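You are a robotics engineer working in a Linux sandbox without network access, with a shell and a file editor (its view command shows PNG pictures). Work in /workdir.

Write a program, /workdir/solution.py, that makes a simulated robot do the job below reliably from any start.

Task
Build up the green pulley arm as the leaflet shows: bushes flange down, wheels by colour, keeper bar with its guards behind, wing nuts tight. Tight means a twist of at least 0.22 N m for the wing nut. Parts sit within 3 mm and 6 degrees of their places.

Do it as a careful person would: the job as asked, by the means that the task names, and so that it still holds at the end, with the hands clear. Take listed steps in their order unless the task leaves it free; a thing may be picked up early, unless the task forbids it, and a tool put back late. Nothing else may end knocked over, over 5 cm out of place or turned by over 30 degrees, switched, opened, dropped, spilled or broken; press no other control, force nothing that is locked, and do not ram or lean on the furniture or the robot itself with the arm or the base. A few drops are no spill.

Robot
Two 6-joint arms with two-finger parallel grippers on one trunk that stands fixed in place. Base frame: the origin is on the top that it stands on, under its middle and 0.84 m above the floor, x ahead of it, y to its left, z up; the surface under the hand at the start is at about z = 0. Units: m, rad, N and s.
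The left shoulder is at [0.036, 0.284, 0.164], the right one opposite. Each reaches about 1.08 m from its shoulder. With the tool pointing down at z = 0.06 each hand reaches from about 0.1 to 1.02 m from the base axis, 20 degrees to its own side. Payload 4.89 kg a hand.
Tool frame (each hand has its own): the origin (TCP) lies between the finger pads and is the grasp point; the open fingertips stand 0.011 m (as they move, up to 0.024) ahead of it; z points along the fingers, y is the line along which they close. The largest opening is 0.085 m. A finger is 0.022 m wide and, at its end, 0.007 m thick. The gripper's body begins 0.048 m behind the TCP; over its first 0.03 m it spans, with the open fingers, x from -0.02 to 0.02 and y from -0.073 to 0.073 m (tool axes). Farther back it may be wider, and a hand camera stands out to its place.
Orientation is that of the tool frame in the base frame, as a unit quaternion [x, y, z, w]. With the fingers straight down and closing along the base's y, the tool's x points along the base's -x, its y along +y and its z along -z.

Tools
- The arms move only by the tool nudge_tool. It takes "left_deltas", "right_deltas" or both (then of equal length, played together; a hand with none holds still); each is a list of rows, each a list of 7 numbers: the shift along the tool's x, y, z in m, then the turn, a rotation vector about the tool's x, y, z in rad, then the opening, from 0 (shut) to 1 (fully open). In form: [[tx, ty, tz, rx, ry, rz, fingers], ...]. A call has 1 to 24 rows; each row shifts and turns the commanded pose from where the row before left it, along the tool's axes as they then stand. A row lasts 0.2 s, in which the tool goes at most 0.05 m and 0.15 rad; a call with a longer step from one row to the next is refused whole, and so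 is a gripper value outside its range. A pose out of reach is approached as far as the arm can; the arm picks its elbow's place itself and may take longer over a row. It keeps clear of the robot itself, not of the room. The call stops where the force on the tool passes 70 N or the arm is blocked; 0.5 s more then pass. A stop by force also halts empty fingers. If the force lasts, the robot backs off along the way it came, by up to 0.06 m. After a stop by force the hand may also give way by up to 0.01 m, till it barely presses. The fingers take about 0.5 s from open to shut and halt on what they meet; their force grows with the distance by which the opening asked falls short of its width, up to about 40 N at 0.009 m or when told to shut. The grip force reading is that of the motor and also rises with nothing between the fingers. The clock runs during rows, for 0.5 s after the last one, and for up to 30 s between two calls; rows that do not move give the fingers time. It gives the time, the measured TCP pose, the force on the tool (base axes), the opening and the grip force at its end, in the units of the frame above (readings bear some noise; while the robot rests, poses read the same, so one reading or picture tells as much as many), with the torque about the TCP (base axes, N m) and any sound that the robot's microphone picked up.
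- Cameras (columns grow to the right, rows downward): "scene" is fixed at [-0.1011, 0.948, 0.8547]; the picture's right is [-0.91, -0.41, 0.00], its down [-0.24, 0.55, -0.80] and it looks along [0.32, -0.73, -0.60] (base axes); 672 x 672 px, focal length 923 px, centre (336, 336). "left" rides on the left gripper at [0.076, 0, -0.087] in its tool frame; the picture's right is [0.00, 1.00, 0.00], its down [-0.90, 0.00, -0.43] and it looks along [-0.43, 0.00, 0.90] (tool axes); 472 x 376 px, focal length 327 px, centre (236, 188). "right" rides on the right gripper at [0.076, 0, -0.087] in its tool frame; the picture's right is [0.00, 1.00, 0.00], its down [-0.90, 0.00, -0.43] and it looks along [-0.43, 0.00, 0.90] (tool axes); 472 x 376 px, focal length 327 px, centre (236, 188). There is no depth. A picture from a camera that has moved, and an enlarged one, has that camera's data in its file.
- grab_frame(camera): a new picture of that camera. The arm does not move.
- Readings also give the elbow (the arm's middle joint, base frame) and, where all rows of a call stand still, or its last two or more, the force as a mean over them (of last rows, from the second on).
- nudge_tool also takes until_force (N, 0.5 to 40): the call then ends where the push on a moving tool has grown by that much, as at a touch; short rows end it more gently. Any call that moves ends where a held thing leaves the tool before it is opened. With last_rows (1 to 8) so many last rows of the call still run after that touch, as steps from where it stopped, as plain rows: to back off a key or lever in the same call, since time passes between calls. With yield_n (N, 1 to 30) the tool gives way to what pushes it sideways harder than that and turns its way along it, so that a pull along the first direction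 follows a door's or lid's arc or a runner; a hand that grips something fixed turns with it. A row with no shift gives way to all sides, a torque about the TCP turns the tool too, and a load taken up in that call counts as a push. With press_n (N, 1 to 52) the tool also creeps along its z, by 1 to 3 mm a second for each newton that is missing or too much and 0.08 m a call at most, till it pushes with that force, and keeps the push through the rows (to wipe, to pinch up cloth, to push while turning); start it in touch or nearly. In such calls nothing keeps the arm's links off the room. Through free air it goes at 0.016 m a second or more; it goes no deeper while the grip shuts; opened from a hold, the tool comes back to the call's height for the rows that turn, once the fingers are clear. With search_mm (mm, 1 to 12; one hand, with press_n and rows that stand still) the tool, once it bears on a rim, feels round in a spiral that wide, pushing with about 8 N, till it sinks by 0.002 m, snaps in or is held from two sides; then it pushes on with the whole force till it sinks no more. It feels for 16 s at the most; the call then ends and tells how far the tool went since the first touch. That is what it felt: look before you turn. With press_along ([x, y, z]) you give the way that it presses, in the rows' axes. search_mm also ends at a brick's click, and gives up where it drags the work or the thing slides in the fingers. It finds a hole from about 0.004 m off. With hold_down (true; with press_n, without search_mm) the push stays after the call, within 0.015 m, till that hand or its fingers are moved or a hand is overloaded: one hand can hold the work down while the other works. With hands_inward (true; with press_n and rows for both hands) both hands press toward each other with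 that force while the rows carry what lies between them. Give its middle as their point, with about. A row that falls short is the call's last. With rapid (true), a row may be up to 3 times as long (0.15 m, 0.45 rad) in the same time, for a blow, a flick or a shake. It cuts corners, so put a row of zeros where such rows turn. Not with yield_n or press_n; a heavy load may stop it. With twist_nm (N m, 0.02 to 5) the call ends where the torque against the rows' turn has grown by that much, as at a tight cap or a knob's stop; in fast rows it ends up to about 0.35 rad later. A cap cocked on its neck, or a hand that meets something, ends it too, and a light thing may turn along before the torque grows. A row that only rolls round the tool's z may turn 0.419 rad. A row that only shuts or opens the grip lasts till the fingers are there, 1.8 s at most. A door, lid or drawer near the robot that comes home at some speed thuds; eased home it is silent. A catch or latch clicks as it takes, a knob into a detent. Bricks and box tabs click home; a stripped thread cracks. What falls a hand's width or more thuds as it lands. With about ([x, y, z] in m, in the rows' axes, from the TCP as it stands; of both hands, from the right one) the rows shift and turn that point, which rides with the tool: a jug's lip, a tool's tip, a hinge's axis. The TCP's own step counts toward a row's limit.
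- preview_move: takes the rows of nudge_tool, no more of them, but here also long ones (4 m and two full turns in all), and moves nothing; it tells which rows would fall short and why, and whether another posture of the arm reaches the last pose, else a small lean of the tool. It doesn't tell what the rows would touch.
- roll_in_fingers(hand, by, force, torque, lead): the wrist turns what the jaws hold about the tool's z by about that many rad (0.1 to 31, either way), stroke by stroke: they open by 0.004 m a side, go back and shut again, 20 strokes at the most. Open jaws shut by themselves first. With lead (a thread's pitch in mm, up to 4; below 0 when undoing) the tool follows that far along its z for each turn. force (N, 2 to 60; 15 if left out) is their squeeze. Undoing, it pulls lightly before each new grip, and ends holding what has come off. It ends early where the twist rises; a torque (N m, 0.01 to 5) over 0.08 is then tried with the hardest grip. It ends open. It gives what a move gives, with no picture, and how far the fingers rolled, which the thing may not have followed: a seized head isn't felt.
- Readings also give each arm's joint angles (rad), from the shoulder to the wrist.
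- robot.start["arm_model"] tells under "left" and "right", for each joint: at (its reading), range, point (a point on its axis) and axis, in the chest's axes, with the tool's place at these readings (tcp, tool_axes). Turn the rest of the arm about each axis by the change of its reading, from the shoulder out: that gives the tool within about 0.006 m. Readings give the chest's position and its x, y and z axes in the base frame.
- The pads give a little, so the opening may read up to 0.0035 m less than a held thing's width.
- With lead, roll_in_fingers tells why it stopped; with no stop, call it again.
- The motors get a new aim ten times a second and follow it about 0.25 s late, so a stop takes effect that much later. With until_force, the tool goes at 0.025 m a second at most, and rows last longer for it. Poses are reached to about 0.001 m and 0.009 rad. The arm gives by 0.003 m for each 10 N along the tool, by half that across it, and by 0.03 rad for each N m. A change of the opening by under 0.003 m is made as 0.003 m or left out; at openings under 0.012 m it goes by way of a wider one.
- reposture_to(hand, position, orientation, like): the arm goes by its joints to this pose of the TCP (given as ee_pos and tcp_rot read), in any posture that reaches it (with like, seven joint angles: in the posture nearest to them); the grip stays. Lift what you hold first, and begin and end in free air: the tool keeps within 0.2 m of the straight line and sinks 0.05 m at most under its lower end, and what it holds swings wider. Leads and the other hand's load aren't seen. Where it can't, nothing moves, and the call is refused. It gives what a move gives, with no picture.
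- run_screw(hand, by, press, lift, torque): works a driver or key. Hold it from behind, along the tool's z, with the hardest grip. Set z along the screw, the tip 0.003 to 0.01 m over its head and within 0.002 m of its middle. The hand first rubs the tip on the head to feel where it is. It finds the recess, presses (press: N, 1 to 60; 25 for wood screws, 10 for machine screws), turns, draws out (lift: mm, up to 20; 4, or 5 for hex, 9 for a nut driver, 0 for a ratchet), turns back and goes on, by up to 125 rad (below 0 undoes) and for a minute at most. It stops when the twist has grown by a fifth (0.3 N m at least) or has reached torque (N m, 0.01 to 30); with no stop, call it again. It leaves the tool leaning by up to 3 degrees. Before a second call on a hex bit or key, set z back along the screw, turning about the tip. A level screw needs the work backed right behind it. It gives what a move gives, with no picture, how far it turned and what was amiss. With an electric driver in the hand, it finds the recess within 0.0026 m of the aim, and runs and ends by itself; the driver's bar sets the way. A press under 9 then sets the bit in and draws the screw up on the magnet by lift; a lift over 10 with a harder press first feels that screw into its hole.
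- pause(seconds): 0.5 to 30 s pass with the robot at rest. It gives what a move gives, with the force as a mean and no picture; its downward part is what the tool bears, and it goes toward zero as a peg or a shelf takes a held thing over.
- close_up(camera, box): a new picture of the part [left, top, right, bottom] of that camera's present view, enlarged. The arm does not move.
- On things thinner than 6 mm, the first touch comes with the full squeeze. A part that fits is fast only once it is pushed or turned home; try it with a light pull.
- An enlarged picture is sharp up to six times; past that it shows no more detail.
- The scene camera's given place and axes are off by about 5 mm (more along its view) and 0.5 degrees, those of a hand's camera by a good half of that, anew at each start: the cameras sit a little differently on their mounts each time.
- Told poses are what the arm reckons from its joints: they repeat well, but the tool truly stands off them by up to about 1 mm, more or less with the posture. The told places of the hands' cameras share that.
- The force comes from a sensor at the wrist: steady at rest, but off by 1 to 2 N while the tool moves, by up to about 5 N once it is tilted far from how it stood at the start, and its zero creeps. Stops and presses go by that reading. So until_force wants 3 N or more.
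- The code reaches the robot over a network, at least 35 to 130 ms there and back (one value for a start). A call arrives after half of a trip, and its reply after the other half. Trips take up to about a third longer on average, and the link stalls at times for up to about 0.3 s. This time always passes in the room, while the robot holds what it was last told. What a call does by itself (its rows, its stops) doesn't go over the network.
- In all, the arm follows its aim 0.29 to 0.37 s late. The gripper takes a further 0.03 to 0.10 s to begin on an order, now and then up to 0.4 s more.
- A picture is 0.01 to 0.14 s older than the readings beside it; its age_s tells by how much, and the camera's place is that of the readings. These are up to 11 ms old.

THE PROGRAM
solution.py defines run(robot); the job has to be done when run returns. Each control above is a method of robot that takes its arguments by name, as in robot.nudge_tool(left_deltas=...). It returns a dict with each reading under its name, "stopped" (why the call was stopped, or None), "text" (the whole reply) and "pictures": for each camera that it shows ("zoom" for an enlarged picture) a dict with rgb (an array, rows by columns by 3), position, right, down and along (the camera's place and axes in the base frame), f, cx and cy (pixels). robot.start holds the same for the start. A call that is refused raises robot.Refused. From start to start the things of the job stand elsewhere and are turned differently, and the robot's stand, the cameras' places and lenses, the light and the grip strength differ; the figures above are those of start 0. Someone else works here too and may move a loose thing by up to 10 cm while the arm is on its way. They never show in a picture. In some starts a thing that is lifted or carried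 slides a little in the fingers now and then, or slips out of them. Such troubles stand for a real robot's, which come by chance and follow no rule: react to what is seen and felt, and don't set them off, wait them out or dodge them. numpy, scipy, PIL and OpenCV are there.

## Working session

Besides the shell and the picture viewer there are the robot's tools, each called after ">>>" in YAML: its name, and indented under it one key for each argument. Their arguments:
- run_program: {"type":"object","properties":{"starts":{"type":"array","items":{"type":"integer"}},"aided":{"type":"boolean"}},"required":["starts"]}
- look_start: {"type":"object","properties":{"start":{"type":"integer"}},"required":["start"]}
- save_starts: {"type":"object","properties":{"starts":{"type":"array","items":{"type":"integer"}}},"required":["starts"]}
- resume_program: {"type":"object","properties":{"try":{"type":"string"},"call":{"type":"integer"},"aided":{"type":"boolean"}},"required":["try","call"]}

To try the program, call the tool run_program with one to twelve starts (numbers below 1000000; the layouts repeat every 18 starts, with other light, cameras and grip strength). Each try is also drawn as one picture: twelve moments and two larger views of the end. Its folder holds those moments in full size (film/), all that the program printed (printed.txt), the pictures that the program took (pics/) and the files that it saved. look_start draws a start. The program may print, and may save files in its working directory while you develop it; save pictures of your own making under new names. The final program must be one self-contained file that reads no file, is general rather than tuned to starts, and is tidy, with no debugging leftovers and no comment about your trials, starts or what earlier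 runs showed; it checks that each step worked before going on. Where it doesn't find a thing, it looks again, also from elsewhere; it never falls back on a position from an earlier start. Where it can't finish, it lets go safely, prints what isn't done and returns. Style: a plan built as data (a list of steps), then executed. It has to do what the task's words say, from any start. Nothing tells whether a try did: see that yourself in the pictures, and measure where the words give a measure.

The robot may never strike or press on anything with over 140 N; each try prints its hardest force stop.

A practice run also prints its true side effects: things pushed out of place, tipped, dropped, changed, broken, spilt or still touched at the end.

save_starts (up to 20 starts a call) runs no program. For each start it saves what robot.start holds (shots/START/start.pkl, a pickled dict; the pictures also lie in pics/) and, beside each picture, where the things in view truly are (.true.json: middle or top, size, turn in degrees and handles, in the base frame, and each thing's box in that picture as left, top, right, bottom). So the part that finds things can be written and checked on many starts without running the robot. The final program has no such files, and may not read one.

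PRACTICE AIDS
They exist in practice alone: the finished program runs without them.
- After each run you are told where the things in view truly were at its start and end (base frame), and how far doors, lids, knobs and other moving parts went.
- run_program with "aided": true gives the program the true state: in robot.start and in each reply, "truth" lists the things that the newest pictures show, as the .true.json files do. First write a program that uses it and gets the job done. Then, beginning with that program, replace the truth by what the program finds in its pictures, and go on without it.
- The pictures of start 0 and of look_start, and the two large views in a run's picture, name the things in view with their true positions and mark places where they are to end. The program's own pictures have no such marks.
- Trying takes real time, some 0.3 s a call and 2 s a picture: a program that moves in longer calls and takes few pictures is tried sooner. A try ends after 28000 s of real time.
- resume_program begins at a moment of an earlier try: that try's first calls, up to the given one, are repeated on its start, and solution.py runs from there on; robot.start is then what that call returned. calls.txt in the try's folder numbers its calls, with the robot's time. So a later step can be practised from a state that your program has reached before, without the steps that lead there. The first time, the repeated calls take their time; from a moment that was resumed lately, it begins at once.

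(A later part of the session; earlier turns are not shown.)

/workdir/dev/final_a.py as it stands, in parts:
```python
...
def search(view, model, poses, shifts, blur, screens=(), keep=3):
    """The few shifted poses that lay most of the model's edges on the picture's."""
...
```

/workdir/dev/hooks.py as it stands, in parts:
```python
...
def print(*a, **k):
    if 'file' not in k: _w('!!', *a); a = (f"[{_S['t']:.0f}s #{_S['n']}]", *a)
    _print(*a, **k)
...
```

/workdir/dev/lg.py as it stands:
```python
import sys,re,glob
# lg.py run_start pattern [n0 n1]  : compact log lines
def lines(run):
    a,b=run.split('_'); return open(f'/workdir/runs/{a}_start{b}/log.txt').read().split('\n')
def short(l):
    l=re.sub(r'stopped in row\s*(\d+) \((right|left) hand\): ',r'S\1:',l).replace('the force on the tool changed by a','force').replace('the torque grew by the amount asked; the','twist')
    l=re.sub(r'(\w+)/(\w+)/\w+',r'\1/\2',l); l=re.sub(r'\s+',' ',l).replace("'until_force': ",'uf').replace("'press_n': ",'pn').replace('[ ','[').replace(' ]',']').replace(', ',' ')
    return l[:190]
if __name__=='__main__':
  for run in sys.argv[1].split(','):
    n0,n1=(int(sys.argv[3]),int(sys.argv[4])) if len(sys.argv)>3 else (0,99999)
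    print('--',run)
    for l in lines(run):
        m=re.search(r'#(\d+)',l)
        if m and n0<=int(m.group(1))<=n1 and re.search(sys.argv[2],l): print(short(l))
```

```bash
cd /workdir && python3 - <<'EOF'
import glob,re,numpy as np
for run in sorted(glob.glob('runs/03[35]_*')+glob.glob('runs/028_*')):
    out=[]
    for l in open(run+'/log.txt'):
        m=re.search(r'#(\d+) (\S+) .*F \[(.*?), (.*?), (.*?)\]',l)
        if m:
            F=np.array(list(map(float,m.groups()[2:])))
            out.append((round(np.linalg.norm(F)),m.group(1),m.group(2)))
    print(run[5:],sorted(out)[::-1][:3])
EOF
python3 dev/lg.py 035_105 'press_home|STEP' 1 420 | cut -c1-170 | head -70
```

```text
028_start20 [(35, '297', 'shift/press_home/fit_part'), (33, '208', 'shift/press_home/fit_part'), (31, '251', 'shift/press_home/fit_part')]
028_start22 [(30, '190', 'shift/press_home/fit_part'), (29, '275', 'shift/press_home/fit_part'), (24, '315', 'shift/press_home/fit_part')]
028_start25 [(35, '232', 'shift/press_home/fit_part'), (34, '186', 'shift/press_home/fit_part'), (31, '185', 'shift/press_home/fit_part')]
028_start26 [(32, '291', 'shift/press_home/fit_part'), (28, '205', 'shift/press_home/fit_part'), (27, '204', 'shift/press_home/fit_part')]
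028_start27 [(34, '206', 'shift/press_home/fit_part'), (30, '204', 'shift/press_home/fit_part'), (27, '203', 'shift/press_home/fit_part')]
028_start30 [(34, '282', 'shift/press_home/fit_part'), (30, '326', 'shift/press_home/fit_part'), (27, '325', 'shift/press_home/fit_part')]
028_start31 [(27, '319', 'shift/press_home/fit_part'), (27, '273', 'shift/press_home/fit_part'), (26, '185', 'shift/press_home/fit_part')]
028_start32 [(36, '336', 'shift/press_home/fit_part'), (34, '291', 'shift/press_home/fit_part'), (33, '197', 'shift/press_home/fit_part')]
028_start33 [(34, '205', 'shift/press_home/fit_part'), (26, '203', 'shift/press_home/fit_part'), (25, '204', 'shift/press_home/fit_part')]
028_start37 [(34, '414', 'shift/press_home/fit_part'), (34, '322', 'shift/press_home/fit_part'), (29, '268', 'shift/press_home/fit_part')]
028_start89 [(40, '317', 'shift/press_home/fit_part'), (32, '316', 'shift/press_home/fit_part'), (31, '315', 'shift/press_home/fit_part')]
028_start91 [(34, '278', 'shift/press_home/fit_part'), (32, '232', 'shift/press_home/fit_part'), (29, '187', 'shift/press_home/fit_part')]
033_start2 [(53, '236', 'shift/press_home/fit_part'), (50, '285', 'shift/press_home/fit_part'), (49, '189', 'shift/press_home/fit_part')]
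033_start22 [(33, '291', 'shift/press_home/fit_part'), (27, '290', 'shift/press_home/fit_part'), (27, '289', 'shift/press_home/fit_part')]
033_start25 [(36, '253', 'shift/press_home/fit_part'), (28, '250', 'shift/press_home/fit_part'), (27, '252', 'shift/press_home/fit_part')]
033_start26 [(36, '191', 'shift/press_home/fit_part'), (31, '327', 'shift/press_home/fit_part'), (28, '188', 'shift/press_home/fit_part')]
033_start27 [(28, '186', 'shift/press_home/fit_part'), (26, '334', 'shift/press_home/fit_part'), (21, '289', 'shift/press_home/fit_part')]
033_start30 [(35, '318', 'shift/press_home/fit_part'), (25, '317', 'shift/press_home/fit_part'), (24, '316', 'shift/press_home/fit_part')]
033_start32 [(31, '215', 'shift/press_home/fit_part'), (31, '214', 'shift/press_home/fit_part'), (30, '307', 'shift/press_home/fit_part')]
033_start37 [(27, '318', 'shift/press_home/fit_part'), (27, '231', 'shift/press_home/fit_part'), (27, '187', 'shift/press_home/fit_part')]
033_start49 [(34, '361', 'shift/press_home/fit_part'), (28, '360', 'shift/press_home/fit_part'), (28, '316', 'shift/press_home/fit_part')]
033_start51 [(37, '295', 'shift/press_home/fit_part'), (32, '293', 'shift/press_home/fit_part'), (31, '341', 'shift/press_home/fit_part')]
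035_start103 [(37, '328', 'shift/press_home/fit_part'), (29, '327', 'shift/press_home/fit_part'), (29, '244', 'shift/press_home/fit_part')]
035_start104 [(33, '196', 'shift/press_home/fit_part'), (31, '324', 'shift/press_home/fit_part'), (31, '195', 'shift/press_home/fit_part')]
035_start105 [(27, '297', 'shift/press_home/fit_part'), (27, '296', 'shift/press_home/fit_part'), (24, '344', 'shift/press_home/fit_part')]
-- 035_105
 6.5 #3 == STEP find the pulley arm
 10.3 #5 == STEP read the wheels' order from the leaflet
 14.8 #9 == STEP find the wheels
 17.7 #15 == STEP calibrate the camera
 40.1 #29 == STEP measure the pulley arm
 43.1 #31 == STEP fit the bush on stud 1
 86.2 #65 == STEP fit the bush on stud 2
 107.9 #81 == STEP fit the bush on stud 2
 146.1 #111 == STEP fit the bush on stud 3
 182.9 #137 == STEP fit the bush on stud 4
 225.8 #168 == STEP fit the wheel on stud 1
 266.4 #197 move/travel p [181.4 93.4 124.5] ln [0.2 -0.1] yw -0.5 j 1.09 F [0.7 1.2 -0.2] Tz 0.02 w 30.4 
 270.4 #200 move/align p [181.6 93.6 96.2] ln [0.1 0.3] yw 0.0 j 1.08 F [0.5 1.0 0.8] Tz 0.02 w 30.4 
 271.6 #201 move/align p [181.4 93.3 92.9] ln [0.2 -0.1] yw -0.5 j 1.09 F [0.1 0.2 0.5] Tz 0.03 w 30.4 
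 272.7 #202 move/align p [182.5 93.7 94.4] ln [-0.3 -0.2] yw -0.0 j 1.08 F [0.6 0.4 0.0] Tz -0.01 w 30.4 
 273.8 #203 move/align p [181.7 92.4 93.2] ln [0.1 0.5] yw -0.5 j 1.09 F [0.9 0.5 -0.4] Tz 0.01 w 30.4 
 276.2 #204 feel/press_home {uf5} p [182.2 93. 77.1] ln [0.1 0.5] yw -0.5 j 1.09 F [0.5 0.5 0.9] Tz 0.02 w 30.4 S9:forces much as 
 277.7 #205 shift/press_home p [181.7 93.2 76.9] ln [0.1 0.5] yw -0.5 j 1.09 F [-0.6 -1.7 10.7] Tz 0.01 w 30.8 
 279.8 #206 shift/press_home p [181.9 93.6 75.7] ln [0. 0.1] yw -0.5 j 1.09 F [0.0 0.2 17.0] Tz 0.0 w 28.5 
 281.4 #207 shift/press_home p [182. 94. 72.4] ln [0. 0.1] yw -0.5 j 1.09 F [0.9 0.3 17.6] Tz 0.0 w 28.5 
 282.9 #208 shift/press_home p [181.8 93.6 67.9] ln [0. 0.1] yw -0.5 j 1.09 F [0.4 0.1 16.8] Tz 0.01 w 28.5 
 284.4 #209 shift/press_home p [181.9 93.6 66.2] ln [0. -0.] yw -0.5 j 1.09 F [-0.8 -1.7 22.2] Tz 0.0 w 28.5 
 285.9 #210 shift/press_home p [181.2 92.1 71.1] ln [0. -0.] yw -0.5 j 1.09 F [0.3 0.5 -0.1] Tz 0.0 w 30.8 S5:the held thing left the tool; the commanded 
 287.0 #211 move/rise p [181.1 92.2 125.8] ln [0. -0.] yw -0.5 j 1.09 F [0.6 0.4 -0.6] Tz 0.0 w 30.8 
 288.3 #213 == STEP fit the wheel on stud 2
 330.7 #242 move/travel p [181. 12.9 124.8] ln [0.1 0.1] yw 0.1 j 0.99 F [1.3 0.3 0.0] Tz 0.0 w 29.6 
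 334.8 #245 move/align p [181.2 13.2 95.7] ln [-0.3 0.1] yw 0.1 j 0.99 F [0.5 0.9 0.8] Tz 0.02 w 29.6 
 335.9 #246 move/align p [182.2 13.4 93.9] ln [0.2 0.2] yw -0.3 j 1.00 F [0.4 0.9 0.2] Tz 0.02 w 29.6 
 337.0 #247 move/align p [181.3 13.1 92.8] ln [-0.2 -0.3] yw -0.5 j 1.01 F [-0.1 0.6 0.0] Tz 0.02 w 29.6 
 338.1 #248 move/align p [181.3 13. 94.] ln [0.2 0.2] yw 0.1 j 0.99 F [-0.2 0.3 0.1] Tz 0.01 w 29.6 
 341.3 #249 feel/press_home {uf5} p [181.5 13.2 66.7] ln [0.1 0.2] yw 0.1 j 0.99 F [0.2 0.3 0.9] Tz 0.02 w 29.6 S12:forces much as
 342.8 #250 shift/press_home p [181.6 13.4 66.5] ln [0.1 0.1] yw 0.1 j 0.99 F [-1.3 -1.6 11.2] Tz -0.01 w 30.0 
 344.2 #251 shift/press_home p [181.7 13.6 66.3] ln [0.1 0.2] yw 0.1 j 0.99 F [-3.8 -1.5 21.9] Tz 0.05 w 30.4 
 345.9 #252 shift/press_home p [181.9 13.3 73.3] ln [0.2 0.2] yw 0.1 j 0.99 F [0.1 0.6 -0.8] Tz 0.01 w 29.6 
 347.0 #253 move/rise p [181.5 13.1 125.5] ln [0.2 0.2] yw 0.1 j 0.99 F [0.6 0.7 -0.6] Tz 0.01 w 29.6 
 348.3 #255 == STEP fit the wheel on stud 3
 388.7 #284 move/travel p [181.3 -67. 125.2] ln [0.5 -0.1] yw 0.2 j 0.87 F [0.4 0.7 -0.1] Tz 0.0 w 29.6 
 392.8 #287 move/align p [181.4 -66. 96.2] ln [-0.1 -0.3] yw -0.5 j 0.89 F [0.3 0.7 0.6] Tz 0.02 w 29.6 
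 394.0 #288 move/align p [182. -67.1 94.2] ln [0.3 0.3] yw -0.0 j 0.86 F [0.6 1.0 0.5] Tz 0.0 w 29.6 
 395.1 #289 move/align p [181.7 -66.9 92.8] ln [-0.1 -0.3] yw 0.0 j 0.87 F [0.2 1.1 0.4] Tz 0.0 w 29.6 
 396.2 #290 move/align p [180.9 -67.2 94.1] ln [-0.2 0.2] yw -0.5 j 0.88 F [-0.4 0.5 -0.1] Tz -0.01 w 29.6 
 398.4 #291 feel/press_home {uf5} p [181.2 -67.1 81.6] ln [-0.2 0.2] yw -0.5 j 0.88 F [0.4 0.7 1.2] Tz 0.01 w 29.6 S7:forces much as 
 399.9 #292 shift/press_home p [181.3 -66.9 81.5] ln [-0.2 0.2] yw -0.5 j 0.88 F [-1.6 -1.5 11.8] Tz -0.01 w 30.0 
 401.4 #293 shift/press_home p [181.3 -66.8 80.2] ln [-0.3 0.2] yw -0.5 j 0.88 F [-2.8 -3.4 19.2] Tz -0.02 w 30.4 
 402.9 #294 shift/press_home p [181.2 -66.7 77.3] ln [-0.2 0.] yw -0.5 j 0.88 F [-0.1 -3.5 21.5] Tz 0.01 w 30.8 
 405.1 #295 shift/press_home p [181.4 -65.6 73.9] ln [0. 0.1] yw -0.6 j 0.88 F [-1.6 -0.5 22.1] Tz 0.01 w 28.5 
 406.6 #296 shift/press_home p [181.6 -65.4 71.3] ln [-0.1 0.] yw -0.6 j 0.88 F [-2.7 -1.7 26.9] Tz 0.01 w 28.5 
 408.1 #297 shift/press_home p [181.7 -65.7 67.5] ln [-0.1 0.] yw -0.6 j 0.88 F [-2.4 -1.9 27.2] Tz 0.02 w 28.5 
 409.9 #298 shift/press_home p [181.7 -65.2 66.6] ln [-0.2 0.] yw -0.5 j 0.89 F [-0.2 0.2 3.4] Tz 0.0 w 28.5 S4:the held thing left the tool; the commanded 
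 411.4 #299 shift/press_home p [181.7 -65.2 66.5] ln [-0.1 0.] yw -0.5 j 0.89 F [-1.8 -1.6 12.1] Tz 0.01 w 28.9 
 412.9 #300 shift/press_home p [181.8 -64.8 66.4] ln [-0.3 0.1] yw -0.5 j 0.89 F [-3.3 -3.7 23.2] Tz 0.02 w 29.3 
 414.4 #301 shift/press_home p [181.3 -65.2 72.9] ln [-0.1 0.1] yw -0.5 j 0.88 F [0.0 0.9 0.2] Tz -0.01 w 31.2 S5:the held thing left the tool; the commanded 
 415.5 #302 move/rise p [181.2 -65.6 125.3] ln [-0.1 0.1] yw -0.5 j 0.88 F [0.6 0.5 -0.5] Tz -0.01 w 31.2 
 416.8 #304 == STEP fit the wheel on stud 4
 457.1 #333 move/travel p [180.7 -147.4 124.9] ln [-0.2 -0.2] yw -0.3 j 0.70 F [0.9 1.0 -0.1] Tz 0.0 w 29.6 
 461.2 #336 move/align p [181.7 -147.8 96.5] ln [0.3 0.] yw 0.2 j 0.68 F [0.0 1.0 0.3] Tz 0.01 w 29.6 
 462.3 #337 move/align p [180.3 -146.9 93.4] ln [0.3 -0.] yw -0.3 j 0.69 F [0.3 0.8 0.3] Tz 0.01 w 29.6 
 463.4 #338 move/align p [181.4 -146.7 93.3] ln [-0.2 -0.1] yw -0.3 j 0.70 F [0.3 0.9 0.5] Tz 0.0 w 29.6 
 464.5 #339 move/align p [181.3 -146.8 94.4] ln [-0.3 0.3] yw 0.2 j 0.69 F [0.6 0.8 0.3] Tz 0.02 w 29.6 
 466.9 #340 feel/press_home {uf5} p [182. -147.2 78.8] ln [-0.3 0.3] yw 0.2 j 0.68 F [0.7 0.8 1.5] Tz 0.02 w 29.6 S9:forces much as 
 468.3 #341 shift/press_home p [181.7 -147.1 78.6] ln [-0.3 0.2] yw 0.2 j 0.69 F [-1.4 -1.5 12.6] Tz 0.01 w 30.0 
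 469.8 #342 shift/press_home p [182.1 -146.5 76.9] ln [-0.3 0.1] yw 0.1 j 0.69 F [-0.1 -2.3 19.0] Tz 0.02 w 30.4 
 471.3 #343 shift/press_home p [182.1 -146.5 74.3] ln [-0.2 0.1] yw 0.2 j 0.68 F [-1.5 -2.1 23.6] Tz 0.03 w 30.8 
 472.8 #344 shift/press_home p [182.4 -146.7 70.2] ln [-0.3 0.1] yw 0.2 j 0.69 F [-1.6 -3.1 23.6] Tz 0.02 w 30.8 
 474.4 #345 shift/press_home p [182.3 -146.4 66.5] ln [-0.3 0.1] yw 0.2 j 0.69 F [-0.7 -3.0 22.6] Tz 0.03 w 30.8 
 476.0 #346 shift/press_home p [181.4 -146.8 73.4] ln [-0.3 0.2] yw 0.2 j 0.69 F [0.3 1.1 -0.3] Tz 0.0 w 29.6 
 477.2 #347 move/rise p [181. -147.1 125.2] ln [-0.2 0.2] yw 0.1 j 0.69 F [0.2 0.9 -0.5] Tz 0.0 w 29.6 
 478.5 #349 == STEP fit the keeper bar
 522.5 #379 == STEP screw the wing nut tight on stud 1
```

```bash
cd /workdir && python3 - <<'EOF'
L=[l.split() for l in open('runs/034_start105/calls.txt')]
t=0;s=''
for l in L[40:420]:
    d=float(l[1])-t; t=float(l[1])
    s+= f' {d:.1f}' if l[3]=='nudge_tool' else f'\n[{l[0]}]'
print(s)
EOF
```

```text
 54.8 1.3
[43] 1.3 1.1 3.7 1.3 1.1 1.1 1.7
[51]
[52] 1.0 1.7 1.1 1.1 1.1 1.1 1.0 2.3 4.5 1.6 1.1 1.3
[65] 2.2
[67] 1.4 2.9 1.3
[71] 1.3 1.2 3.4 1.3 1.1 1.1 1.9
[79]
[80] 0.9 1.9 1.1 1.1 1.1 1.1 1.1 2.3 4.6 1.1 1.1 1.3
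[93] 2.2
[95] 1.8 2.9 1.3
[99] 1.3 1.1 3.6 1.1 1.3 1.1 2.3
[107]
[108] 1.0 1.6 1.1 1.1 1.1 1.1 1.1 2.3 4.8 1.0 1.3 1.3
[121] 2.7
[123] 1.0 2.9 1.3
[127] 1.4 1.1 3.7 1.0 1.4 1.1 2.9
[135]
[136] 1.0 1.7 1.1 1.1 1.1 1.1 1.1 2.3 4.7 1.1 1.1 1.2
[149] 2.2
[151] 1.8 2.9 1.5
[155] 1.8 1.1 3.5 1.7 1.1 1.2 2.5
[163]
[164] 1.1 2.0 1.1 1.2 1.1 1.1 1.0 2.3 3.2 1.1 1.1 1.3
[177] 1.2 1.9 1.1 1.1 1.0 1.1 1.1 2.3 1.5 1.5 1.5 1.5 1.5 1.5 1.7 1.1 1.3
[195] 2.4
[197] 1.8 2.9 1.3
[201] 1.8 1.1 3.7 1.7 1.3 1.1 2.5
[209]
[210] 1.0 2.1 1.0 1.1 1.2 1.1 1.1 2.3 2.9 1.1 1.1 1.3
[223] 1.2 1.9 1.1 1.1 1.1 2.1 1.5 1.5 1.5 1.5 1.5 1.7 1.6 1.1 1.3
[239] 2.6
[241] 1.8 2.9 1.2
[245] 1.8 1.1 3.7 1.7 1.1 1.1 2.1
[253]
[254] 1.4 2.1 1.1 1.1 1.1 1.1 1.1 2.3 4.5 1.1 1.1 1.3
[267] 1.2 1.9 1.2 1.1 1.1 1.1 1.1 3.2 1.5 1.5 1.7 1.2 1.3
[281] 2.7
[283] 1.0 2.9 1.3
[287] 1.8 1.1 3.5 1.7 1.1 1.1 2.7
[295]
[296] 1.0 2.1 1.1 1.1 1.1 1.1 1.0 2.4 3.1 1.1 1.1 1.3
[309] 1.2 1.8 1.1 1.1 1.1 1.1 1.1 2.2 1.5 1.5 1.5 1.4 1.5 1.4 1.5 1.5 1.7 1.0 1.3
[329] 3.0
[331] 4.4
[333] 1.4 2.7 1.3
[337] 1.2 1.1 3.5 1.1 1.3 1.1 1.5
[345]
[346] 1.1 1.9 1.1 1.1 1.0 1.1 2.3 2.5 1.9 1.1 3.7
[358] 2.8
[360]
[361]
[362]
[363]
[364] 2.9
[366] 1.3 2.7 1.3
[370] 1.5 1.1 3.6 1.1 1.1 1.1 2.1
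[378]
[379] 5.6 2.1 1.9 1.0 1.1 1.1 1.1 1.1 1.9 5.5 1.7 2.1 1.5 1.0 2.4 0.9 1.3 1.1 1.1 1.1 1.1 1.2 3.6 3.5 1.3 3.7 3.6 1.2 3.2 3.5 1.3 4.0 3.5 1.3 3.1 2.7 1.5 2.7 2.8 1.3 2.7
```

```bash
cd /workdir && cat > dev/tm.py <<'EOF'
import sys
L=[l.split() for l in open(f'/workdir/runs/{sys.argv[1]}/calls.txt')]
a,b=int(sys.argv[2]),int(sys.argv[3])
t=float(L[a-1][1]) if a else 0;s=''
for l in L[a:b]:
    d=float(l[1])-t; t=float(l[1])
    s+= f' {d:.1f}' if l[3]=='nudge_tool' else f'\n[{l[0]}]'
print(s)
EOF
python3 dev/tm.py 034_start105 0 43; python3 dev/tm.py 034_start105 377 700; echo; python3 dev/tm.py 035_start105 0 43;  python3 dev/tm.py 035_start105 360 700
```

```text
 1.8 3.2 1.5 3.8
[5] 4.6
[7]
[8]
[9] 2.5
[11]
[12]
[13]
[14]
[15] 2.8
[17] 1.5
[19] 3.5
[21] 3.7
[23] 3.7
[25] 3.7
[27] 2.0
[29] 3.0
[31] 3.7
[33]
[34]
[35]
[36]
[37] 3.0
[39] 0.9 2.9 1.3
[43]

[378]
[379] 5.6 2.1 1.9 1.0 1.1 1.1 1.1 1.1 1.9 5.5 1.7 2.1 1.5 1.0 2.4 0.9 1.3 1.1 1.1 1.1 1.1 1.2 3.6 3.5 1.3 3.7 3.6 1.2 3.2 3.5 1.3 4.0 3.5 1.3 3.1 2.7 1.5 2.7 2.8 1.3 2.7 2.7 1.3 2.7 2.7 1.3 3.6 3.7 1.3 1.9 1.1 1.1 1.1 1.1 1.3 0.9 2.5
[437] 2.8
[439] 1.3 2.9 1.3
[443] 1.6 1.0 3.5 1.3 1.1 1.2 2.1
[451]
[452] 5.6 1.9 1.9 1.1 1.1 1.1 1.0 1.1 2.0 5.5 1.6 2.1 1.5 1.1 2.3 0.8 1.4 1.1 1.1 1.0 1.1 1.3 2.7 2.9 1.1 2.7 2.7 1.1 3.2 3.6 1.1 3.1 2.7 1.1 2.3 2.7 1.1 2.7 2.8 1.3 2.8 2.9 1.2 2.3 2.7 1.3 2.7 2.9 1.1 2.1 1.1 1.1 1.1 1.1 1.1 1.1 0.9 2.5
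[511] 2.8
[513] 1.3 2.9 1.3
[517] 1.6 1.1 3.7 1.1 1.2 1.1 2.1
[525]
[526] 5.6 1.7 1.9 1.1 1.1 1.0 1.1 1.1 1.8 5.5 1.5 2.1 1.6 1.1 2.2 0.9 1.3 1.1 1.1 1.2 1.1 1.3 2.2 2.9 1.3 3.2 2.7 1.1 3.0 3.8 1.3 2.3 2.7 1.1 2.6 2.9 1.3 2.6 2.7 1.3 2.7 2.7 1.3 2.7 2.7 1.3 2.3 2.7 1.1 2.3 1.1 1.1 1.0 1.1 1.3 1.1 0.9 2.3
[585] 2.3
[587] 1.3 2.9 1.3
[591] 1.5 1.2 3.5 1.1 1.1 1.1 1.8
[599]
[600] 5.6 1.5 1.9 1.1 1.1 1.1 1.0 1.1 2.0 5.6 1.5 2.1 1.5 1.1 2.3 0.9 1.3 1.1 1.1 1.1 1.3 3.9 3.6 1.3 2.7 2.6 1.3 3.6 3.5 1.3 2.7 2.7 1.1 3.9 3.8 1.1 2.7 2.7 1.1 2.7 2.6 1.4 2.6 2.9 1.3 3.2 3.6 1.2 2.2 1.1 1.1 1.2 1.1 1.1 1.5 0.9 1.5
[658] 2.1

 1.8 3.2 1.5 3.8
[5] 4.4
[7]
[8]
[9] 2.5
[11]
[12]
[13]
[14]
[15] 2.7
[17] 1.6
[19] 3.5
[21] 3.7
[23] 3.7
[25] 3.7
[27] 2.0
[29] 3.0
[31] 3.4
[33]
[34]
[35]
[36]
[37] 3.2
[39] 1.0 2.8 1.3
[43]
 1.1 1.3 1.1 1.7
[365]
[366] 1.0 2.1 1.1 1.1 1.1 1.1 1.1 2.3 2.5 1.5 1.1 3.7
[379] 2.8
[381]
[382]
[383]
[384]
[385] 2.9
[387] 1.4 2.7 1.3
[391] 1.6 1.0 3.5 1.1 1.1 1.3 2.1
[399]
[400] 5.6 2.1 1.9 1.1 1.1 1.1 1.1 1.1 1.7 5.5 1.6 2.1 1.5 1.3 2.3 0.9 1.3 1.1 1.1 1.3 3.5 3.6 1.3 3.5 3.6 1.1 3.5 2.7 1.3 2.7 3.6 1.2 2.5 2.9 1.3 2.4 2.9 1.2 2.5 2.7 1.3 2.3 2.7 1.3 4.4 2.7 2.6 2.0 1.1 1.1 1.1 1.1 1.1 1.1 0.9 2.1
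[457] 2.7
[459] 1.3 2.9 1.2
[463] 1.6 1.1 3.7 1.1 1.1 1.1 2.1
[471]
[472] 5.6 1.9 1.9 1.1 1.1 1.1 1.1 1.1 1.9 5.5 1.5 2.1 1.5 1.3 2.4 0.9 1.3 1.1 1.1 1.1 1.1 1.5 2.7 3.2 1.1 2.7 2.7 1.1 3.1 2.7 1.1 2.7 2.7 1.1 2.7 2.7 1.3 2.6 2.9 1.3 2.7 2.7 1.4 2.7 3.1 1.1 3.1 2.7 1.3 1.7 1.1 1.1 1.1 1.1 1.1 1.2 1.1 1.0 1.2 1.0 1.2 1.1 1.1 1.1 0.9 1.9
[539] 2.7
[541] 1.4 2.8 1.4
[545] 1.6 1.1 3.7 1.1 1.1 1.1 2.1
[553]
[554] 5.6 1.7 1.9 1.1 1.1 1.1 1.1 1.1 1.9 5.5 1.5 2.1 1.5 1.1 2.4 0.9 1.3 1.1 1.1 1.1 1.1 1.8 3.6 3.7 1.3 3.5 3.6 1.1 4.0 3.5 1.7 3.6 3.5 1.1 2.7 2.7 1.1 3.6 3.5 1.3 3.6 3.5 1.1 4.0 3.5 1.3 3.2 3.6 1.3 2.3 1.1 1.1 1.1 1.1 1.1 1.1 0.9 1.7
[613] 2.4
[615] 1.3 2.7 1.3
[619] 1.6 1.1 3.5 1.1 1.1 1.1 1.9
[627]
[628] 5.6 1.6 1.9 1.1 1.1 1.1 1.6 5.5 1.6 2.1 1.4 1.1 2.3 0.9 1.3 1.1 1.1 1.1 1.1 1.7 3.2 3.5 1.4 3.1 3.6 1.3 2.3 2.6 1.3 3.2 3.5 1.3 3.3 2.7 1.1 3.2 2.6 1.3 2.7 2.9 1.3 3.3 3.5 1.3 3.6 3.6 1.3 2.0 1.1 1.1 1.1 1.1 1.1 1.1 1.3 0.9 1.3
[686] 2.1
```

```bash
cd /workdir && cat > solution.py <<'EOF'
def run(robot):
    print(robot.start["text"][:700])
EOF
```

```text
(no output)
```

>>> resume_program:
  try: "034_start105"
  call: 355
  aided: true

```text
start 105: the program ran to its end; ended at 492 s after 0 calls; force stops 1, the hardest at 70 N; side effects: none; picture: runs/036_start105/film.png
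truly, at the start (base frame, m): green pulley arm middle [0.182, 0.005, 0.043], turned -90.0 degrees; brass bush middle [0.298, 0.24, 0.015], turned -90.0 degrees; red pulley wheel middle [0.38, -0.141, 0.012], turned -90.0 degrees; brass bush middle [0.298, 0.19, 0.015], turned -90.0 degrees; yellow pulley wheel middle [0.38, 0.233, 0.012], turned -90.0 degrees; brass bush middle [0.383, 0.09, 0.015], turned -90.0 degrees; white pulley wheel middle [0.38, -0.223, 0.012], turned -90.0 degrees; brass bush middle [0.383, 0.035, 0.015], turned -90.0 degrees; blue pulley wheel middle [0.38, 0.151, 0.012], turned -90.0 degrees; black keeper bar middle [0.306, 0.005, 0.018], turned -90.0 degrees; wing nut middle [0.383, -0.025, 0.015], turned 180.0 degrees; wing nut middle [0.383, -0.083, 0.015], turned 180.0 degrees; wing nut middle [0.298, -0.173, 0.015], turned 180.0 degrees; wing nut middle [0.298, -0.231, 0.015], turned 180.0 degrees; lid middle [0.665, -0.343, 0.17], turned 86.0 degrees; lid middle [0.574, -0.351, 0.18], turned 105.0 degrees
truly, at the end (base frame, m): green pulley arm middle [0.182, 0.006, 0.043], turned -90.0 degrees; red pulley wheel middle [0.181, 0.094, 0.035], turned -119.0 degrees; yellow pulley wheel middle [0.182, 0.014, 0.035], turned -60.0 degrees; white pulley wheel middle [0.182, -0.067, 0.035], turned -60.0 degrees; blue pulley wheel middle [0.182, -0.146, 0.035], turned -90.0 degrees; black keeper bar middle [0.193, -0.026, 0.043], turned -90.0 degrees; wing nut middle [0.383, -0.025, 0.015], turned 180.0 degrees; wing nut middle [0.383, -0.083, 0.015], turned 180.0 degrees; wing nut middle [0.298, -0.173, 0.015], turned 180.0 degrees; wing nut middle [0.298, -0.231, 0.015], turned 180.0 degrees; long beige tray middle [0.338, 0.005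, 0.011], turned -90.0 degrees; pulley arm leaflet middle [0.555, -0.078, 0.133], turned -90.0 degrees; sponge middle [0.48, 0.2, 0.016]; press stud middle [0.33, 0.32, 0.003], turned 90.0 degrees; press stud middle [0.33, 0.355, 0.003], turned 90.0 degrees
truly, parts that move: spray bottle trigger turns from 0 (shut) to 20 (open) degrees: -0 at the start, -0 to -0 on the way, -0 at the end
time_s: 491.8
left_ee_pos: [0.3626, 0.0503, 0.9506]
left_tcp_rot: [0.227, 0.731, -0.191, 0.615]
left_contact_force: [-1.7, 3.4, 1.1]
left_mean force: [-1.83, 3.46, 1.12]
left_torque: [0.08, 0.12, -0.15]
left_width: 0.0851
left_grip_force: 0.0
left_joint angles: [0.599, -0.098, 0.0, 0.77, 2.07, 1.567, -0.002]
left_elbow: [0.0218, 0.4381, 0.5869]
right_ee_pos: [0.1818, -0.0259, 0.0701]
right_tcp_rot: [0.708, 0.706, 0.013, 0.009]
right_contact_force: [0.0, 0.6, -0.1]
right_mean force: [-0.02, 0.85, 0.17]
right_torque: [-0.09, 0.0, 0.01]
right_width: 0.046
right_grip_force: 0.0
right_joint angles: [0.953, 0.026, 0.0, 2.337, 2.384, 1.593, 2.527]
right_elbow: [0.0609, -0.407, 0.589]
right joints a
```

```bash
cd /workdir && cat > solution.py <<'EOF'
def run(robot):
    t = robot.start["text"]
    print(robot.start["stopped"], t[t.find("right_ee_pos"):][:1300])
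EOF
tail -5 runs/036_start105/calls.txt; ls runs/036_start105
```

```text
351 484.0 s nudge_tool
352 485.1 s nudge_tool
353 487.4 s nudge_tool
354 489.9 s nudge_tool
355 491.8 s nudge_tool
calls.txt
film
film.png
printed.txt
solution.py
```

>>> resume_program:
  try: "034_start105"
  call: 353

```text
start 105: the program ran to its end; ended at 487 s after 0 calls; force stops 1, the hardest at 70 N; side effects: line keeper is still touched; picture: runs/037_start105/film.png
truly, at the start (base frame, m): green pulley arm middle [0.182, 0.005, 0.043], turned -90.0 degrees; brass bush middle [0.298, 0.24, 0.015], turned -90.0 degrees; red pulley wheel middle [0.38, -0.141, 0.012], turned -90.0 degrees; brass bush middle [0.298, 0.19, 0.015], turned -90.0 degrees; yellow pulley wheel middle [0.38, 0.233, 0.012], turned -90.0 degrees; brass bush middle [0.383, 0.09, 0.015], turned -90.0 degrees; white pulley wheel middle [0.38, -0.223, 0.012], turned -90.0 degrees; brass bush middle [0.383, 0.035, 0.015], turned -90.0 degrees; blue pulley wheel middle [0.38, 0.151, 0.012], turned -90.0 degrees; black keeper bar middle [0.306, 0.005, 0.018], turned -90.0 degrees; wing nut middle [0.383, -0.025, 0.015], turned 180.0 degrees; wing nut middle [0.383, -0.083, 0.015], turned 180.0 degrees; wing nut middle [0.298, -0.173, 0.015], turned 180.0 degrees; wing nut middle [0.298, -0.231, 0.015], turned 180.0 degrees; lid middle [0.665, -0.343, 0.17], turned 86.0 degrees; lid middle [0.574, -0.351, 0.18], turned 105.0 degrees
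truly, at the end (base frame, m): green pulley arm middle [0.182, 0.006, 0.043], turned -90.0 degrees; red pulley wheel middle [0.181, 0.094, 0.035], turned -119.0 degrees; yellow pulley wheel middle [0.182, 0.014, 0.035], turned -60.0 degrees; white pulley wheel middle [0.182, -0.067, 0.035], turned -60.0 degrees; blue pulley wheel middle [0.182, -0.146, 0.035], turned -90.0 degrees; black keeper bar middle [0.194, -0.026, 0.055], turned -90.0 degrees; wing nut middle [0.383, -0.025, 0.015], turned 180.0 degrees; wing nut middle [0.383, -0.083, 0.015], turned 180.0 degrees; wing nut middle [0.298, -0.173, 0.015], turned 180.0 degrees; wing nut middle [0.298, -0.231, 0.015], turned 180.0 degrees; long beige tray middle [0.338, 0.005, 0.011], turned -90.0 degrees; pulley arm leaflet middle [0.555, -0.078, 0.133], turned -90.0 degrees; sponge middle [0.48, 0.2, 0.016]; press stud middle [0.33, 0.32, 0.003], turned 90.0 degrees; press stud middle [0.33, 0.355, 0.003], turned 90.0 degrees
truly, parts that move: spray bottle trigger turns from 0 (shut) to 20 (open) degrees: -0 at the start, -0 to -0 on the way, -0 at the end
None right_ee_pos: [0.182, -0.0259, 0.0818]
right_tcp_rot: [0.708, 0.706, 0.013, 0.009]
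right_contact_force: [-0.1, 0.8, -0.3]
right_torque: [-0.13, 0.03, 0.05]
right_width: 0.0258
right_grip_force: 43.2
right_joint angles: [0.953, 0.0, 0.0, 2.321, 2.344, 1.593, 2.525]
right_elbow: [0.054, -0.4158, 0.589]
right joints allow a turn about the tool's z of: [0.524, -5.585]
chest position: [0.0, 0.0, 0.1639]
chest axes: [[1.0, 0.0, 0.0], [0.0, 1.0, 0.0], [0.0, 0.0, 1.0]]
stops so far: 1, the hardest at 70 N
```

>>> resume_program:
  try: "034_start105"
  call: 235
  aided: true

```text
start 105: the program ran to its end; ended at 324 s after 0 calls; force stops 0; side effects: line wheel yellow is still touched; picture: runs/038_start105/film.png
truly, at the start (base frame, m): green pulley arm middle [0.182, 0.005, 0.043], turned -90.0 degrees; brass bush middle [0.298, 0.24, 0.015], turned -90.0 degrees; red pulley wheel middle [0.38, -0.141, 0.012], turned -90.0 degrees; brass bush middle [0.298, 0.19, 0.015], turned -90.0 degrees; yellow pulley wheel middle [0.38, 0.233, 0.012], turned -90.0 degrees; brass bush middle [0.383, 0.09, 0.015], turned -90.0 degrees; white pulley wheel middle [0.38, -0.223, 0.012], turned -90.0 degrees; brass bush middle [0.383, 0.035, 0.015], turned -90.0 degrees; blue pulley wheel middle [0.38, 0.151, 0.012], turned -90.0 degrees; black keeper bar middle [0.306, 0.005, 0.018], turned -90.0 degrees; wing nut middle [0.383, -0.025, 0.015], turned 180.0 degrees; wing nut middle [0.383, -0.083, 0.015], turned 180.0 degrees; wing nut middle [0.298, -0.173, 0.015], turned 180.0 degrees; wing nut middle [0.298, -0.231, 0.015], turned 180.0 degrees; lid middle [0.665, -0.343, 0.17], turned 86.0 degrees; lid middle [0.574, -0.351, 0.18], turned 105.0 degrees
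truly, at the end (base frame, m): green pulley arm middle [0.182, 0.006, 0.043], turned -90.0 degrees; brass bush middle [0.181, -0.147, 0.035], turned -90.0 degrees; red pulley wheel middle [0.181, 0.094, 0.035], turned -119.0 degrees; brass bush middle [0.181, 0.093, 0.035], turned -90.0 degrees; yellow pulley wheel middle [0.182, 0.014, 0.035], turned -60.0 degrees; brass bush middle [0.181, -0.068, 0.035], turned -119.0 degrees; white pulley wheel middle [0.38, -0.223, 0.012], turned -90.0 degrees; brass bush middle [0.181, 0.013, 0.035], turned -106.0 degrees; blue pulley wheel middle [0.38, 0.151, 0.012], turned -90.0 degrees; black keeper bar middle [0.306, 0.005, 0.018], turned -90.0 degrees; wing nut middle [0.383, -0.025, 0.015], turned 180.0 degrees; wing nut middle [0.383, -0.083, 0.015], turned 180.0 degrees; wing nut middle [0.298, -0.173, 0.015], turned 180.0 degrees; wing nut middle [0.298, -0.231, 0.015], turned 180.0 degrees; long beige tray middle [0.338, 0.005, 0.011], turned -90.0 degrees; press stud middle [0.33, 0.32, 0.003], turned 90.0 degrees
truly, parts that move: spray bottle trigger turns from 0 (shut) to 20 (open) degrees: -0 at the start, -0 to -0 on the way, -0 at the end
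None right_ee_pos: [0.1827, 0.0154, 0.0661]
right_tcp_rot: [0.001, 1.0, 0.001, 0.0]
right_contact_force: [-0.4, -3.7, 25.2]
right_torque: [-0.32, 0.09, 0.02]
right_width: 0.0308
right_grip_force: 4.8
right_joint angles: [0.995, 0.129, 0.0, 2.227, 2.358, 1.571, 0.997]
right_elbow: [0.084, -0.3698, 0.586]
right joints allow a turn about the tool's z of: [1.92, -4.014]
chest position: [0.0, 0.0, 0.1639]
chest axes: [[1.0, 0.0, 0.0002], [0.0, 1.0, 0.0], [-0.0002, 0.0, 1.0]]
```

>>> resume_program:
  try: "034_start105"
  call: 325
  aided: true

```text
start 105: the program ran to its end; ended at 451 s after 0 calls; force stops 0; side effects: line wheel blue is still touched; picture: runs/039_start105/film.png
truly, at the start (base frame, m): green pulley arm middle [0.182, 0.005, 0.043], turned -90.0 degrees; brass bush middle [0.298, 0.24, 0.015], turned -90.0 degrees; red pulley wheel middle [0.38, -0.141, 0.012], turned -90.0 degrees; brass bush middle [0.298, 0.19, 0.015], turned -90.0 degrees; yellow pulley wheel middle [0.38, 0.233, 0.012], turned -90.0 degrees; brass bush middle [0.383, 0.09, 0.015], turned -90.0 degrees; white pulley wheel middle [0.38, -0.223, 0.012], turned -90.0 degrees; brass bush middle [0.383, 0.035, 0.015], turned -90.0 degrees; blue pulley wheel middle [0.38, 0.151, 0.012], turned -90.0 degrees; black keeper bar middle [0.306, 0.005, 0.018], turned -90.0 degrees; wing nut middle [0.383, -0.025, 0.015], turned 180.0 degrees; wing nut middle [0.383, -0.083, 0.015], turned 180.0 degrees; wing nut middle [0.298, -0.173, 0.015], turned 180.0 degrees; wing nut middle [0.298, -0.231, 0.015], turned 180.0 degrees; lid middle [0.665, -0.343, 0.17], turned 86.0 degrees; lid middle [0.574, -0.351, 0.18], turned 105.0 degrees
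truly, at the end (base frame, m): green pulley arm middle [0.182, 0.006, 0.043], turned -90.0 degrees; brass bush middle [0.182, -0.147, 0.035], turned -90.0 degrees; red pulley wheel middle [0.181, 0.094, 0.035], turned -119.0 degrees; yellow pulley wheel middle [0.182, 0.014, 0.035], turned -60.0 degrees; brass bush middle [0.182, -0.068, 0.035], turned -119.0 degrees; white pulley wheel middle [0.182, -0.067, 0.035], turned -54.0 degrees; brass bush middle [0.181, 0.013, 0.035], turned -106.0 degrees; blue pulley wheel middle [0.182, -0.147, 0.035], turned -96.0 degrees; black keeper bar middle [0.306, 0.005, 0.018], turned -90.0 degrees; wing nut middle [0.383, -0.025, 0.015], turned -180.0 degrees; wing nut middle [0.383, -0.083, 0.015], turned 180.0 degrees; wing nut middle [0.298, -0.173, 0.015], turned -180.0 degrees; wing nut middle [0.298, -0.231, 0.015], turned -180.0 degrees; long beige tray middle [0.338, 0.005, 0.011], turned -90.0 degrees; pulley arm leaflet middle [0.555, -0.078, 0.133], turned -90.0 degrees; laundry card middle [0.18, -0.51, 0.0], turned -90.0 degrees
None right_ee_pos: [0.1837, -0.145, 0.066]
right_tcp_rot: [0.005, 1.0, -0.001, 0.0]
right_contact_force: [-4.3, -0.7, 18.9]
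right_torque: [-0.13, 0.15, 0.04]
right_width: 0.0289
right_grip_force: 2.3
right_joint angles: [0.689, -0.284, 0.0, 2.594, 2.307, 1.573, 0.7]
right_elbow: [-0.037, -0.4898, 0.572]
right joints allow a turn about the tool's z of: [2.269, -3.665]
chest position: [0.0, 0.0, 0.1639]
chest axes: [[1.0, 0.0, 0.0001], [0.0, 1.0, -0.0001], [-0.0001, 0.0001, 1.0]]
```

>>> resume_program:
  try: "034_start105"
  call: 340
  aided: true

```text
start 105: the program ran to its end; ended at 474 s after 0 calls; force stops 0; side effects: none; picture: runs/040_start105/film.png
truly, at the start (base frame, m): green pulley arm middle [0.182, 0.005, 0.043], turned -90.0 degrees; brass bush middle [0.298, 0.24, 0.015], turned -90.0 degrees; red pulley wheel middle [0.38, -0.141, 0.012], turned -90.0 degrees; brass bush middle [0.298, 0.19, 0.015], turned -90.0 degrees; yellow pulley wheel middle [0.38, 0.233, 0.012], turned -90.0 degrees; brass bush middle [0.383, 0.09, 0.015], turned -90.0 degrees; white pulley wheel middle [0.38, -0.223, 0.012], turned -90.0 degrees; brass bush middle [0.383, 0.035, 0.015], turned -90.0 degrees; blue pulley wheel middle [0.38, 0.151, 0.012], turned -90.0 degrees; black keeper bar middle [0.306, 0.005, 0.018], turned -90.0 degrees; wing nut middle [0.383, -0.025, 0.015], turned 180.0 degrees; wing nut middle [0.383, -0.083, 0.015], turned 180.0 degrees; wing nut middle [0.298, -0.173, 0.015], turned 180.0 degrees; wing nut middle [0.298, -0.231, 0.015], turned 180.0 degrees; lid middle [0.665, -0.343, 0.17], turned 86.0 degrees; lid middle [0.574, -0.351, 0.18], turned 105.0 degrees
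truly, at the end (base frame, m): green pulley arm middle [0.182, 0.006, 0.043], turned -90.0 degrees; brass bush middle [0.182, -0.147, 0.035], turned -90.0 degrees; red pulley wheel middle [0.181, 0.094, 0.035], turned -119.0 degrees; yellow pulley wheel middle [0.182, 0.014, 0.035], turned -60.0 degrees; brass bush middle [0.182, -0.068, 0.035], turned -119.0 degrees; white pulley wheel middle [0.182, -0.067, 0.035], turned -54.0 degrees; brass bush middle [0.181, 0.013, 0.035], turned -106.0 degrees; blue pulley wheel middle [0.182, -0.147, 0.035], turned -96.0 degrees; black keeper bar middle [0.306, 0.005, 0.018], turned -90.0 degrees; wing nut middle [0.383, -0.025, 0.015], turned -180.0 degrees; wing nut middle [0.383, -0.083, 0.015], turned 180.0 degrees; wing nut middle [0.298, -0.173, 0.015], turned -180.0 degrees; wing nut middle [0.298, -0.231, 0.015], turned -180.0 degrees; long beige tray middle [0.338, 0.005, 0.011], turned -90.0 degrees; pulley arm leaflet middle [0.555, -0.078, 0.133], turned -90.0 degrees; sponge middle [0.48, 0.2, 0.016]
truly, parts that move: bag sealer arm turns from 0 (shut) to 24 (open) degrees: -0 at the start, -0 to -0 on the way, -0 at the end
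None right_ee_pos: [0.2963, 0.0051, 0.0475]
right_tcp_rot: [0.708, 0.706, 0.002, -0.001]
right_contact_force: [0.1, 1.0, 0.6]
right_torque: [-0.15, 0.0, 0.01]
right_width: 0.0464
right_grip_force: 0.1
right_joint angles: [0.784, 0.237, 0.0, 2.157, 2.402, 1.569, 2.358]
right_elbow: [0.126, -0.3438, 0.577]
right joints allow a turn about the tool's z of: [0.698, -5.411]
chest position: [0.0, 0.0, 0.1639]
chest axes: [[1.0, 0.0, 0.0], [0.0, 1.0, 0.0], [0.0, 0.0, 1.0]]
```

>>> resume_program:
  try: "034_start105"
  call: 343
  aided: true

```text
start 105: the program ran to its end; ended at 477 s after 0 calls; force stops 0; side effects: line keeper is still touched; picture: runs/041_start105/film.png
truly, at the start (base frame, m): green pulley arm middle [0.182, 0.005, 0.043], turned -90.0 degrees; brass bush middle [0.298, 0.24, 0.015], turned -90.0 degrees; red pulley wheel middle [0.38, -0.141, 0.012], turned -90.0 degrees; brass bush middle [0.298, 0.19, 0.015], turned -90.0 degrees; yellow pulley wheel middle [0.38, 0.233, 0.012], turned -90.0 degrees; brass bush middle [0.383, 0.09, 0.015], turned -90.0 degrees; white pulley wheel middle [0.38, -0.223, 0.012], turned -90.0 degrees; brass bush middle [0.383, 0.035, 0.015], turned -90.0 degrees; blue pulley wheel middle [0.38, 0.151, 0.012], turned -90.0 degrees; black keeper bar middle [0.306, 0.005, 0.018], turned -90.0 degrees; wing nut middle [0.383, -0.025, 0.015], turned 180.0 degrees; wing nut middle [0.383, -0.083, 0.015], turned 180.0 degrees; wing nut middle [0.298, -0.173, 0.015], turned 180.0 degrees; wing nut middle [0.298, -0.231, 0.015], turned 180.0 degrees; lid middle [0.665, -0.343, 0.17], turned 86.0 degrees; lid middle [0.574, -0.351, 0.18], turned 105.0 degrees
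truly, at the end (base frame, m): green pulley arm middle [0.182, 0.006, 0.043], turned -90.0 degrees; brass bush middle [0.182, -0.147, 0.035], turned -90.0 degrees; red pulley wheel middle [0.181, 0.094, 0.035], turned -119.0 degrees; brass bush middle [0.181, 0.093, 0.035], turned -90.0 degrees; yellow pulley wheel middle [0.182, 0.014, 0.035], turned -60.0 degrees; brass bush middle [0.182, -0.068, 0.035], turned -119.0 degrees; white pulley wheel middle [0.182, -0.067, 0.035], turned -54.0 degrees; brass bush middle [0.181, 0.013, 0.035], turned -106.0 degrees; blue pulley wheel middle [0.182, -0.147, 0.035], turned -96.0 degrees; black keeper bar middle [0.307, 0.005, 0.097], turned -90.0 degrees; wing nut middle [0.383, -0.025, 0.015], turned 180.0 degrees; wing nut middle [0.383, -0.083, 0.015], turned 180.0 degrees; wing nut middle [0.298, -0.173, 0.015], turned 180.0 degrees; wing nut middle [0.298, -0.231, 0.015], turned 180.0 degrees; long beige tray middle [0.338, 0.005, 0.011], turned -90.0 degrees; pulley arm leaflet middle [0.555, -0.078, 0.133], turned -90.0 degrees
None right_ee_pos: [0.2961, 0.0049, 0.1268]
right_tcp_rot: [0.708, 0.706, 0.002, -0.001]
right_contact_force: [0.5, 1.0, -1.3]
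right_torque: [-0.14, 0.07, 0.0]
right_width: 0.0258
right_grip_force: 43.2
right_joint angles: [0.784, 0.096, 0.0, 2.066, 2.166, 1.569, 2.358]
right_elbow: [0.084, -0.3858, 0.587]
right joints allow a turn about the tool's z of: [0.698, -5.411]
chest position: [0.0, 0.0, 0.1639]
chest axes: [[1.0, 0.0, 0.0], [0.0, 1.0, 0.0], [0.0, 0.0, 1.0]]
```

>>> resume_program:
  try: "034_start105"
  call: 348
  aided: true

```text
start 105: the program ran to its end; ended at 482 s after 0 calls; force stops 0; side effects: line keeper is still touched; picture: runs/042_start105/film.png
truly, at the start (base frame, m): green pulley arm middle [0.182, 0.005, 0.043], turned -90.0 degrees; brass bush middle [0.298, 0.24, 0.015], turned -90.0 degrees; red pulley wheel middle [0.38, -0.141, 0.012], turned -90.0 degrees; brass bush middle [0.298, 0.19, 0.015], turned -90.0 degrees; yellow pulley wheel middle [0.38, 0.233, 0.012], turned -90.0 degrees; brass bush middle [0.383, 0.09, 0.015], turned -90.0 degrees; white pulley wheel middle [0.38, -0.223, 0.012], turned -90.0 degrees; brass bush middle [0.383, 0.035, 0.015], turned -90.0 degrees; blue pulley wheel middle [0.38, 0.151, 0.012], turned -90.0 degrees; black keeper bar middle [0.306, 0.005, 0.018], turned -90.0 degrees; wing nut middle [0.383, -0.025, 0.015], turned 180.0 degrees; wing nut middle [0.383, -0.083, 0.015], turned 180.0 degrees; wing nut middle [0.298, -0.173, 0.015], turned 180.0 degrees; wing nut middle [0.298, -0.231, 0.015], turned 180.0 degrees; lid middle [0.665, -0.343, 0.17], turned 86.0 degrees; lid middle [0.574, -0.351, 0.18], turned 105.0 degrees
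truly, at the end (base frame, m): green pulley arm middle [0.182, 0.006, 0.043], turned -90.0 degrees; red pulley wheel middle [0.181, 0.094, 0.035], turned -119.0 degrees; yellow pulley wheel middle [0.182, 0.014, 0.035], turned -60.0 degrees; brass bush middle [0.182, -0.068, 0.035], turned -119.0 degrees; white pulley wheel middle [0.182, -0.067, 0.035], turned -54.0 degrees; brass bush middle [0.181, 0.013, 0.035], turned -106.0 degrees; blue pulley wheel middle [0.182, -0.147, 0.035], turned -96.0 degrees; black keeper bar middle [0.195, -0.026, 0.068], turned -90.0 degrees; wing nut middle [0.383, -0.025, 0.015], turned 180.0 degrees; wing nut middle [0.383, -0.083, 0.015], turned 180.0 degrees; wing nut middle [0.298, -0.173, 0.015], turned 180.0 degrees; wing nut middle [0.298, -0.231, 0.015], turned 180.0 degrees; long beige tray middle [0.338, 0.005, 0.011], turned -90.0 degrees; pulley arm leaflet middle [0.555, -0.078, 0.133], turned -90.0 degrees; sponge middle [0.48, 0.2, 0.016]; press stud middle [0.33, 0.32, 0.003], turned 90.0 degrees
None right_ee_pos: [0.1826, -0.0256, 0.0975]
right_tcp_rot: [0.708, 0.706, 0.015, 0.012]
right_contact_force: [0.3, 0.9, -0.7]
right_torque: [-0.13, 0.04, 0.0]
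right_width: 0.0258
right_grip_force: 43.2
right_joint angles: [0.955, -0.031, 0.0, 2.3, 2.295, 1.599, 2.531]
right_elbow: [0.046, -0.4268, 0.589]
right joints allow a turn about the tool's z of: [0.524, -5.585]
chest position: [0.0, 0.0, 0.1639]
chest axes: [[1.0, 0.0, 0.0], [0.0, 1.0, 0.0], [0.0, 0.0, 1.0]]
```

>>> resume_program:
  try: "034_start105"
  call: 352
  aided: true

```text
start 105: the program ran to its end; ended at 486 s after 0 calls; force stops 0; side effects: line keeper is still touched; picture: runs/043_start105/film.png
truly, at the start (base frame, m): green pulley arm middle [0.182, 0.005, 0.043], turned -90.0 degrees; brass bush middle [0.298, 0.24, 0.015], turned -90.0 degrees; red pulley wheel middle [0.38, -0.141, 0.012], turned -90.0 degrees; brass bush middle [0.298, 0.19, 0.015], turned -90.0 degrees; yellow pulley wheel middle [0.38, 0.233, 0.012], turned -90.0 degrees; brass bush middle [0.383, 0.09, 0.015], turned -90.0 degrees; white pulley wheel middle [0.38, -0.223, 0.012], turned -90.0 degrees; brass bush middle [0.383, 0.035, 0.015], turned -90.0 degrees; blue pulley wheel middle [0.38, 0.151, 0.012], turned -90.0 degrees; black keeper bar middle [0.306, 0.005, 0.018], turned -90.0 degrees; wing nut middle [0.383, -0.025, 0.015], turned 180.0 degrees; wing nut middle [0.383, -0.083, 0.015], turned 180.0 degrees; wing nut middle [0.298, -0.173, 0.015], turned 180.0 degrees; wing nut middle [0.298, -0.231, 0.015], turned 180.0 degrees; lid middle [0.665, -0.343, 0.17], turned 86.0 degrees; lid middle [0.574, -0.351, 0.18], turned 105.0 degrees
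truly, at the end (base frame, m): green pulley arm middle [0.182, 0.006, 0.043], turned -90.0 degrees; red pulley wheel middle [0.181, 0.094, 0.035], turned -119.0 degrees; yellow pulley wheel middle [0.182, 0.014, 0.035], turned -60.0 degrees; white pulley wheel middle [0.182, -0.067, 0.035], turned -54.0 degrees; brass bush middle [0.181, 0.013, 0.035], turned -106.0 degrees; blue pulley wheel middle [0.182, -0.147, 0.035], turned -96.0 degrees; black keeper bar middle [0.195, -0.026, 0.063], turned -90.0 degrees; wing nut middle [0.383, -0.025, 0.015], turned 180.0 degrees; wing nut middle [0.383, -0.083, 0.015], turned 180.0 degrees; wing nut middle [0.298, -0.173, 0.015], turned 180.0 degrees; wing nut middle [0.298, -0.231, 0.015], turned 180.0 degrees; long beige tray middle [0.338, 0.005, 0.011], turned -90.0 degrees; pulley arm leaflet middle [0.555, -0.078, 0.133], turned -90.0 degrees; sponge middle [0.48, 0.2, 0.016]; press stud middle [0.33, 0.32, 0.003], turned 90.0 degrees; press stud middle [0.33, 0.355, 0.003], turned 90.0 degrees
None right_ee_pos: [0.1826, -0.0257, 0.0923]
right_tcp_rot: [0.708, 0.706, 0.015, 0.012]
right_contact_force: [0.5, 0.7, -0.4]
right_torque: [-0.1, 0.07, -0.01]
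right_width: 0.0258
right_grip_force: 43.2
right_joint angles: [0.955, -0.023, 0.0, 2.309, 2.313, 1.599, 2.531]
right_elbow: [0.049, -0.4238, 0.589]
right joints allow a turn about the tool's z of: [0.524, -5.585]
chest position: [0.0, 0.0, 0.1639]
chest axes: [[1.0, 0.0, 0.0], [0.0, 1.0, 0.0], [0.0, 0.0, 1.0]]
```

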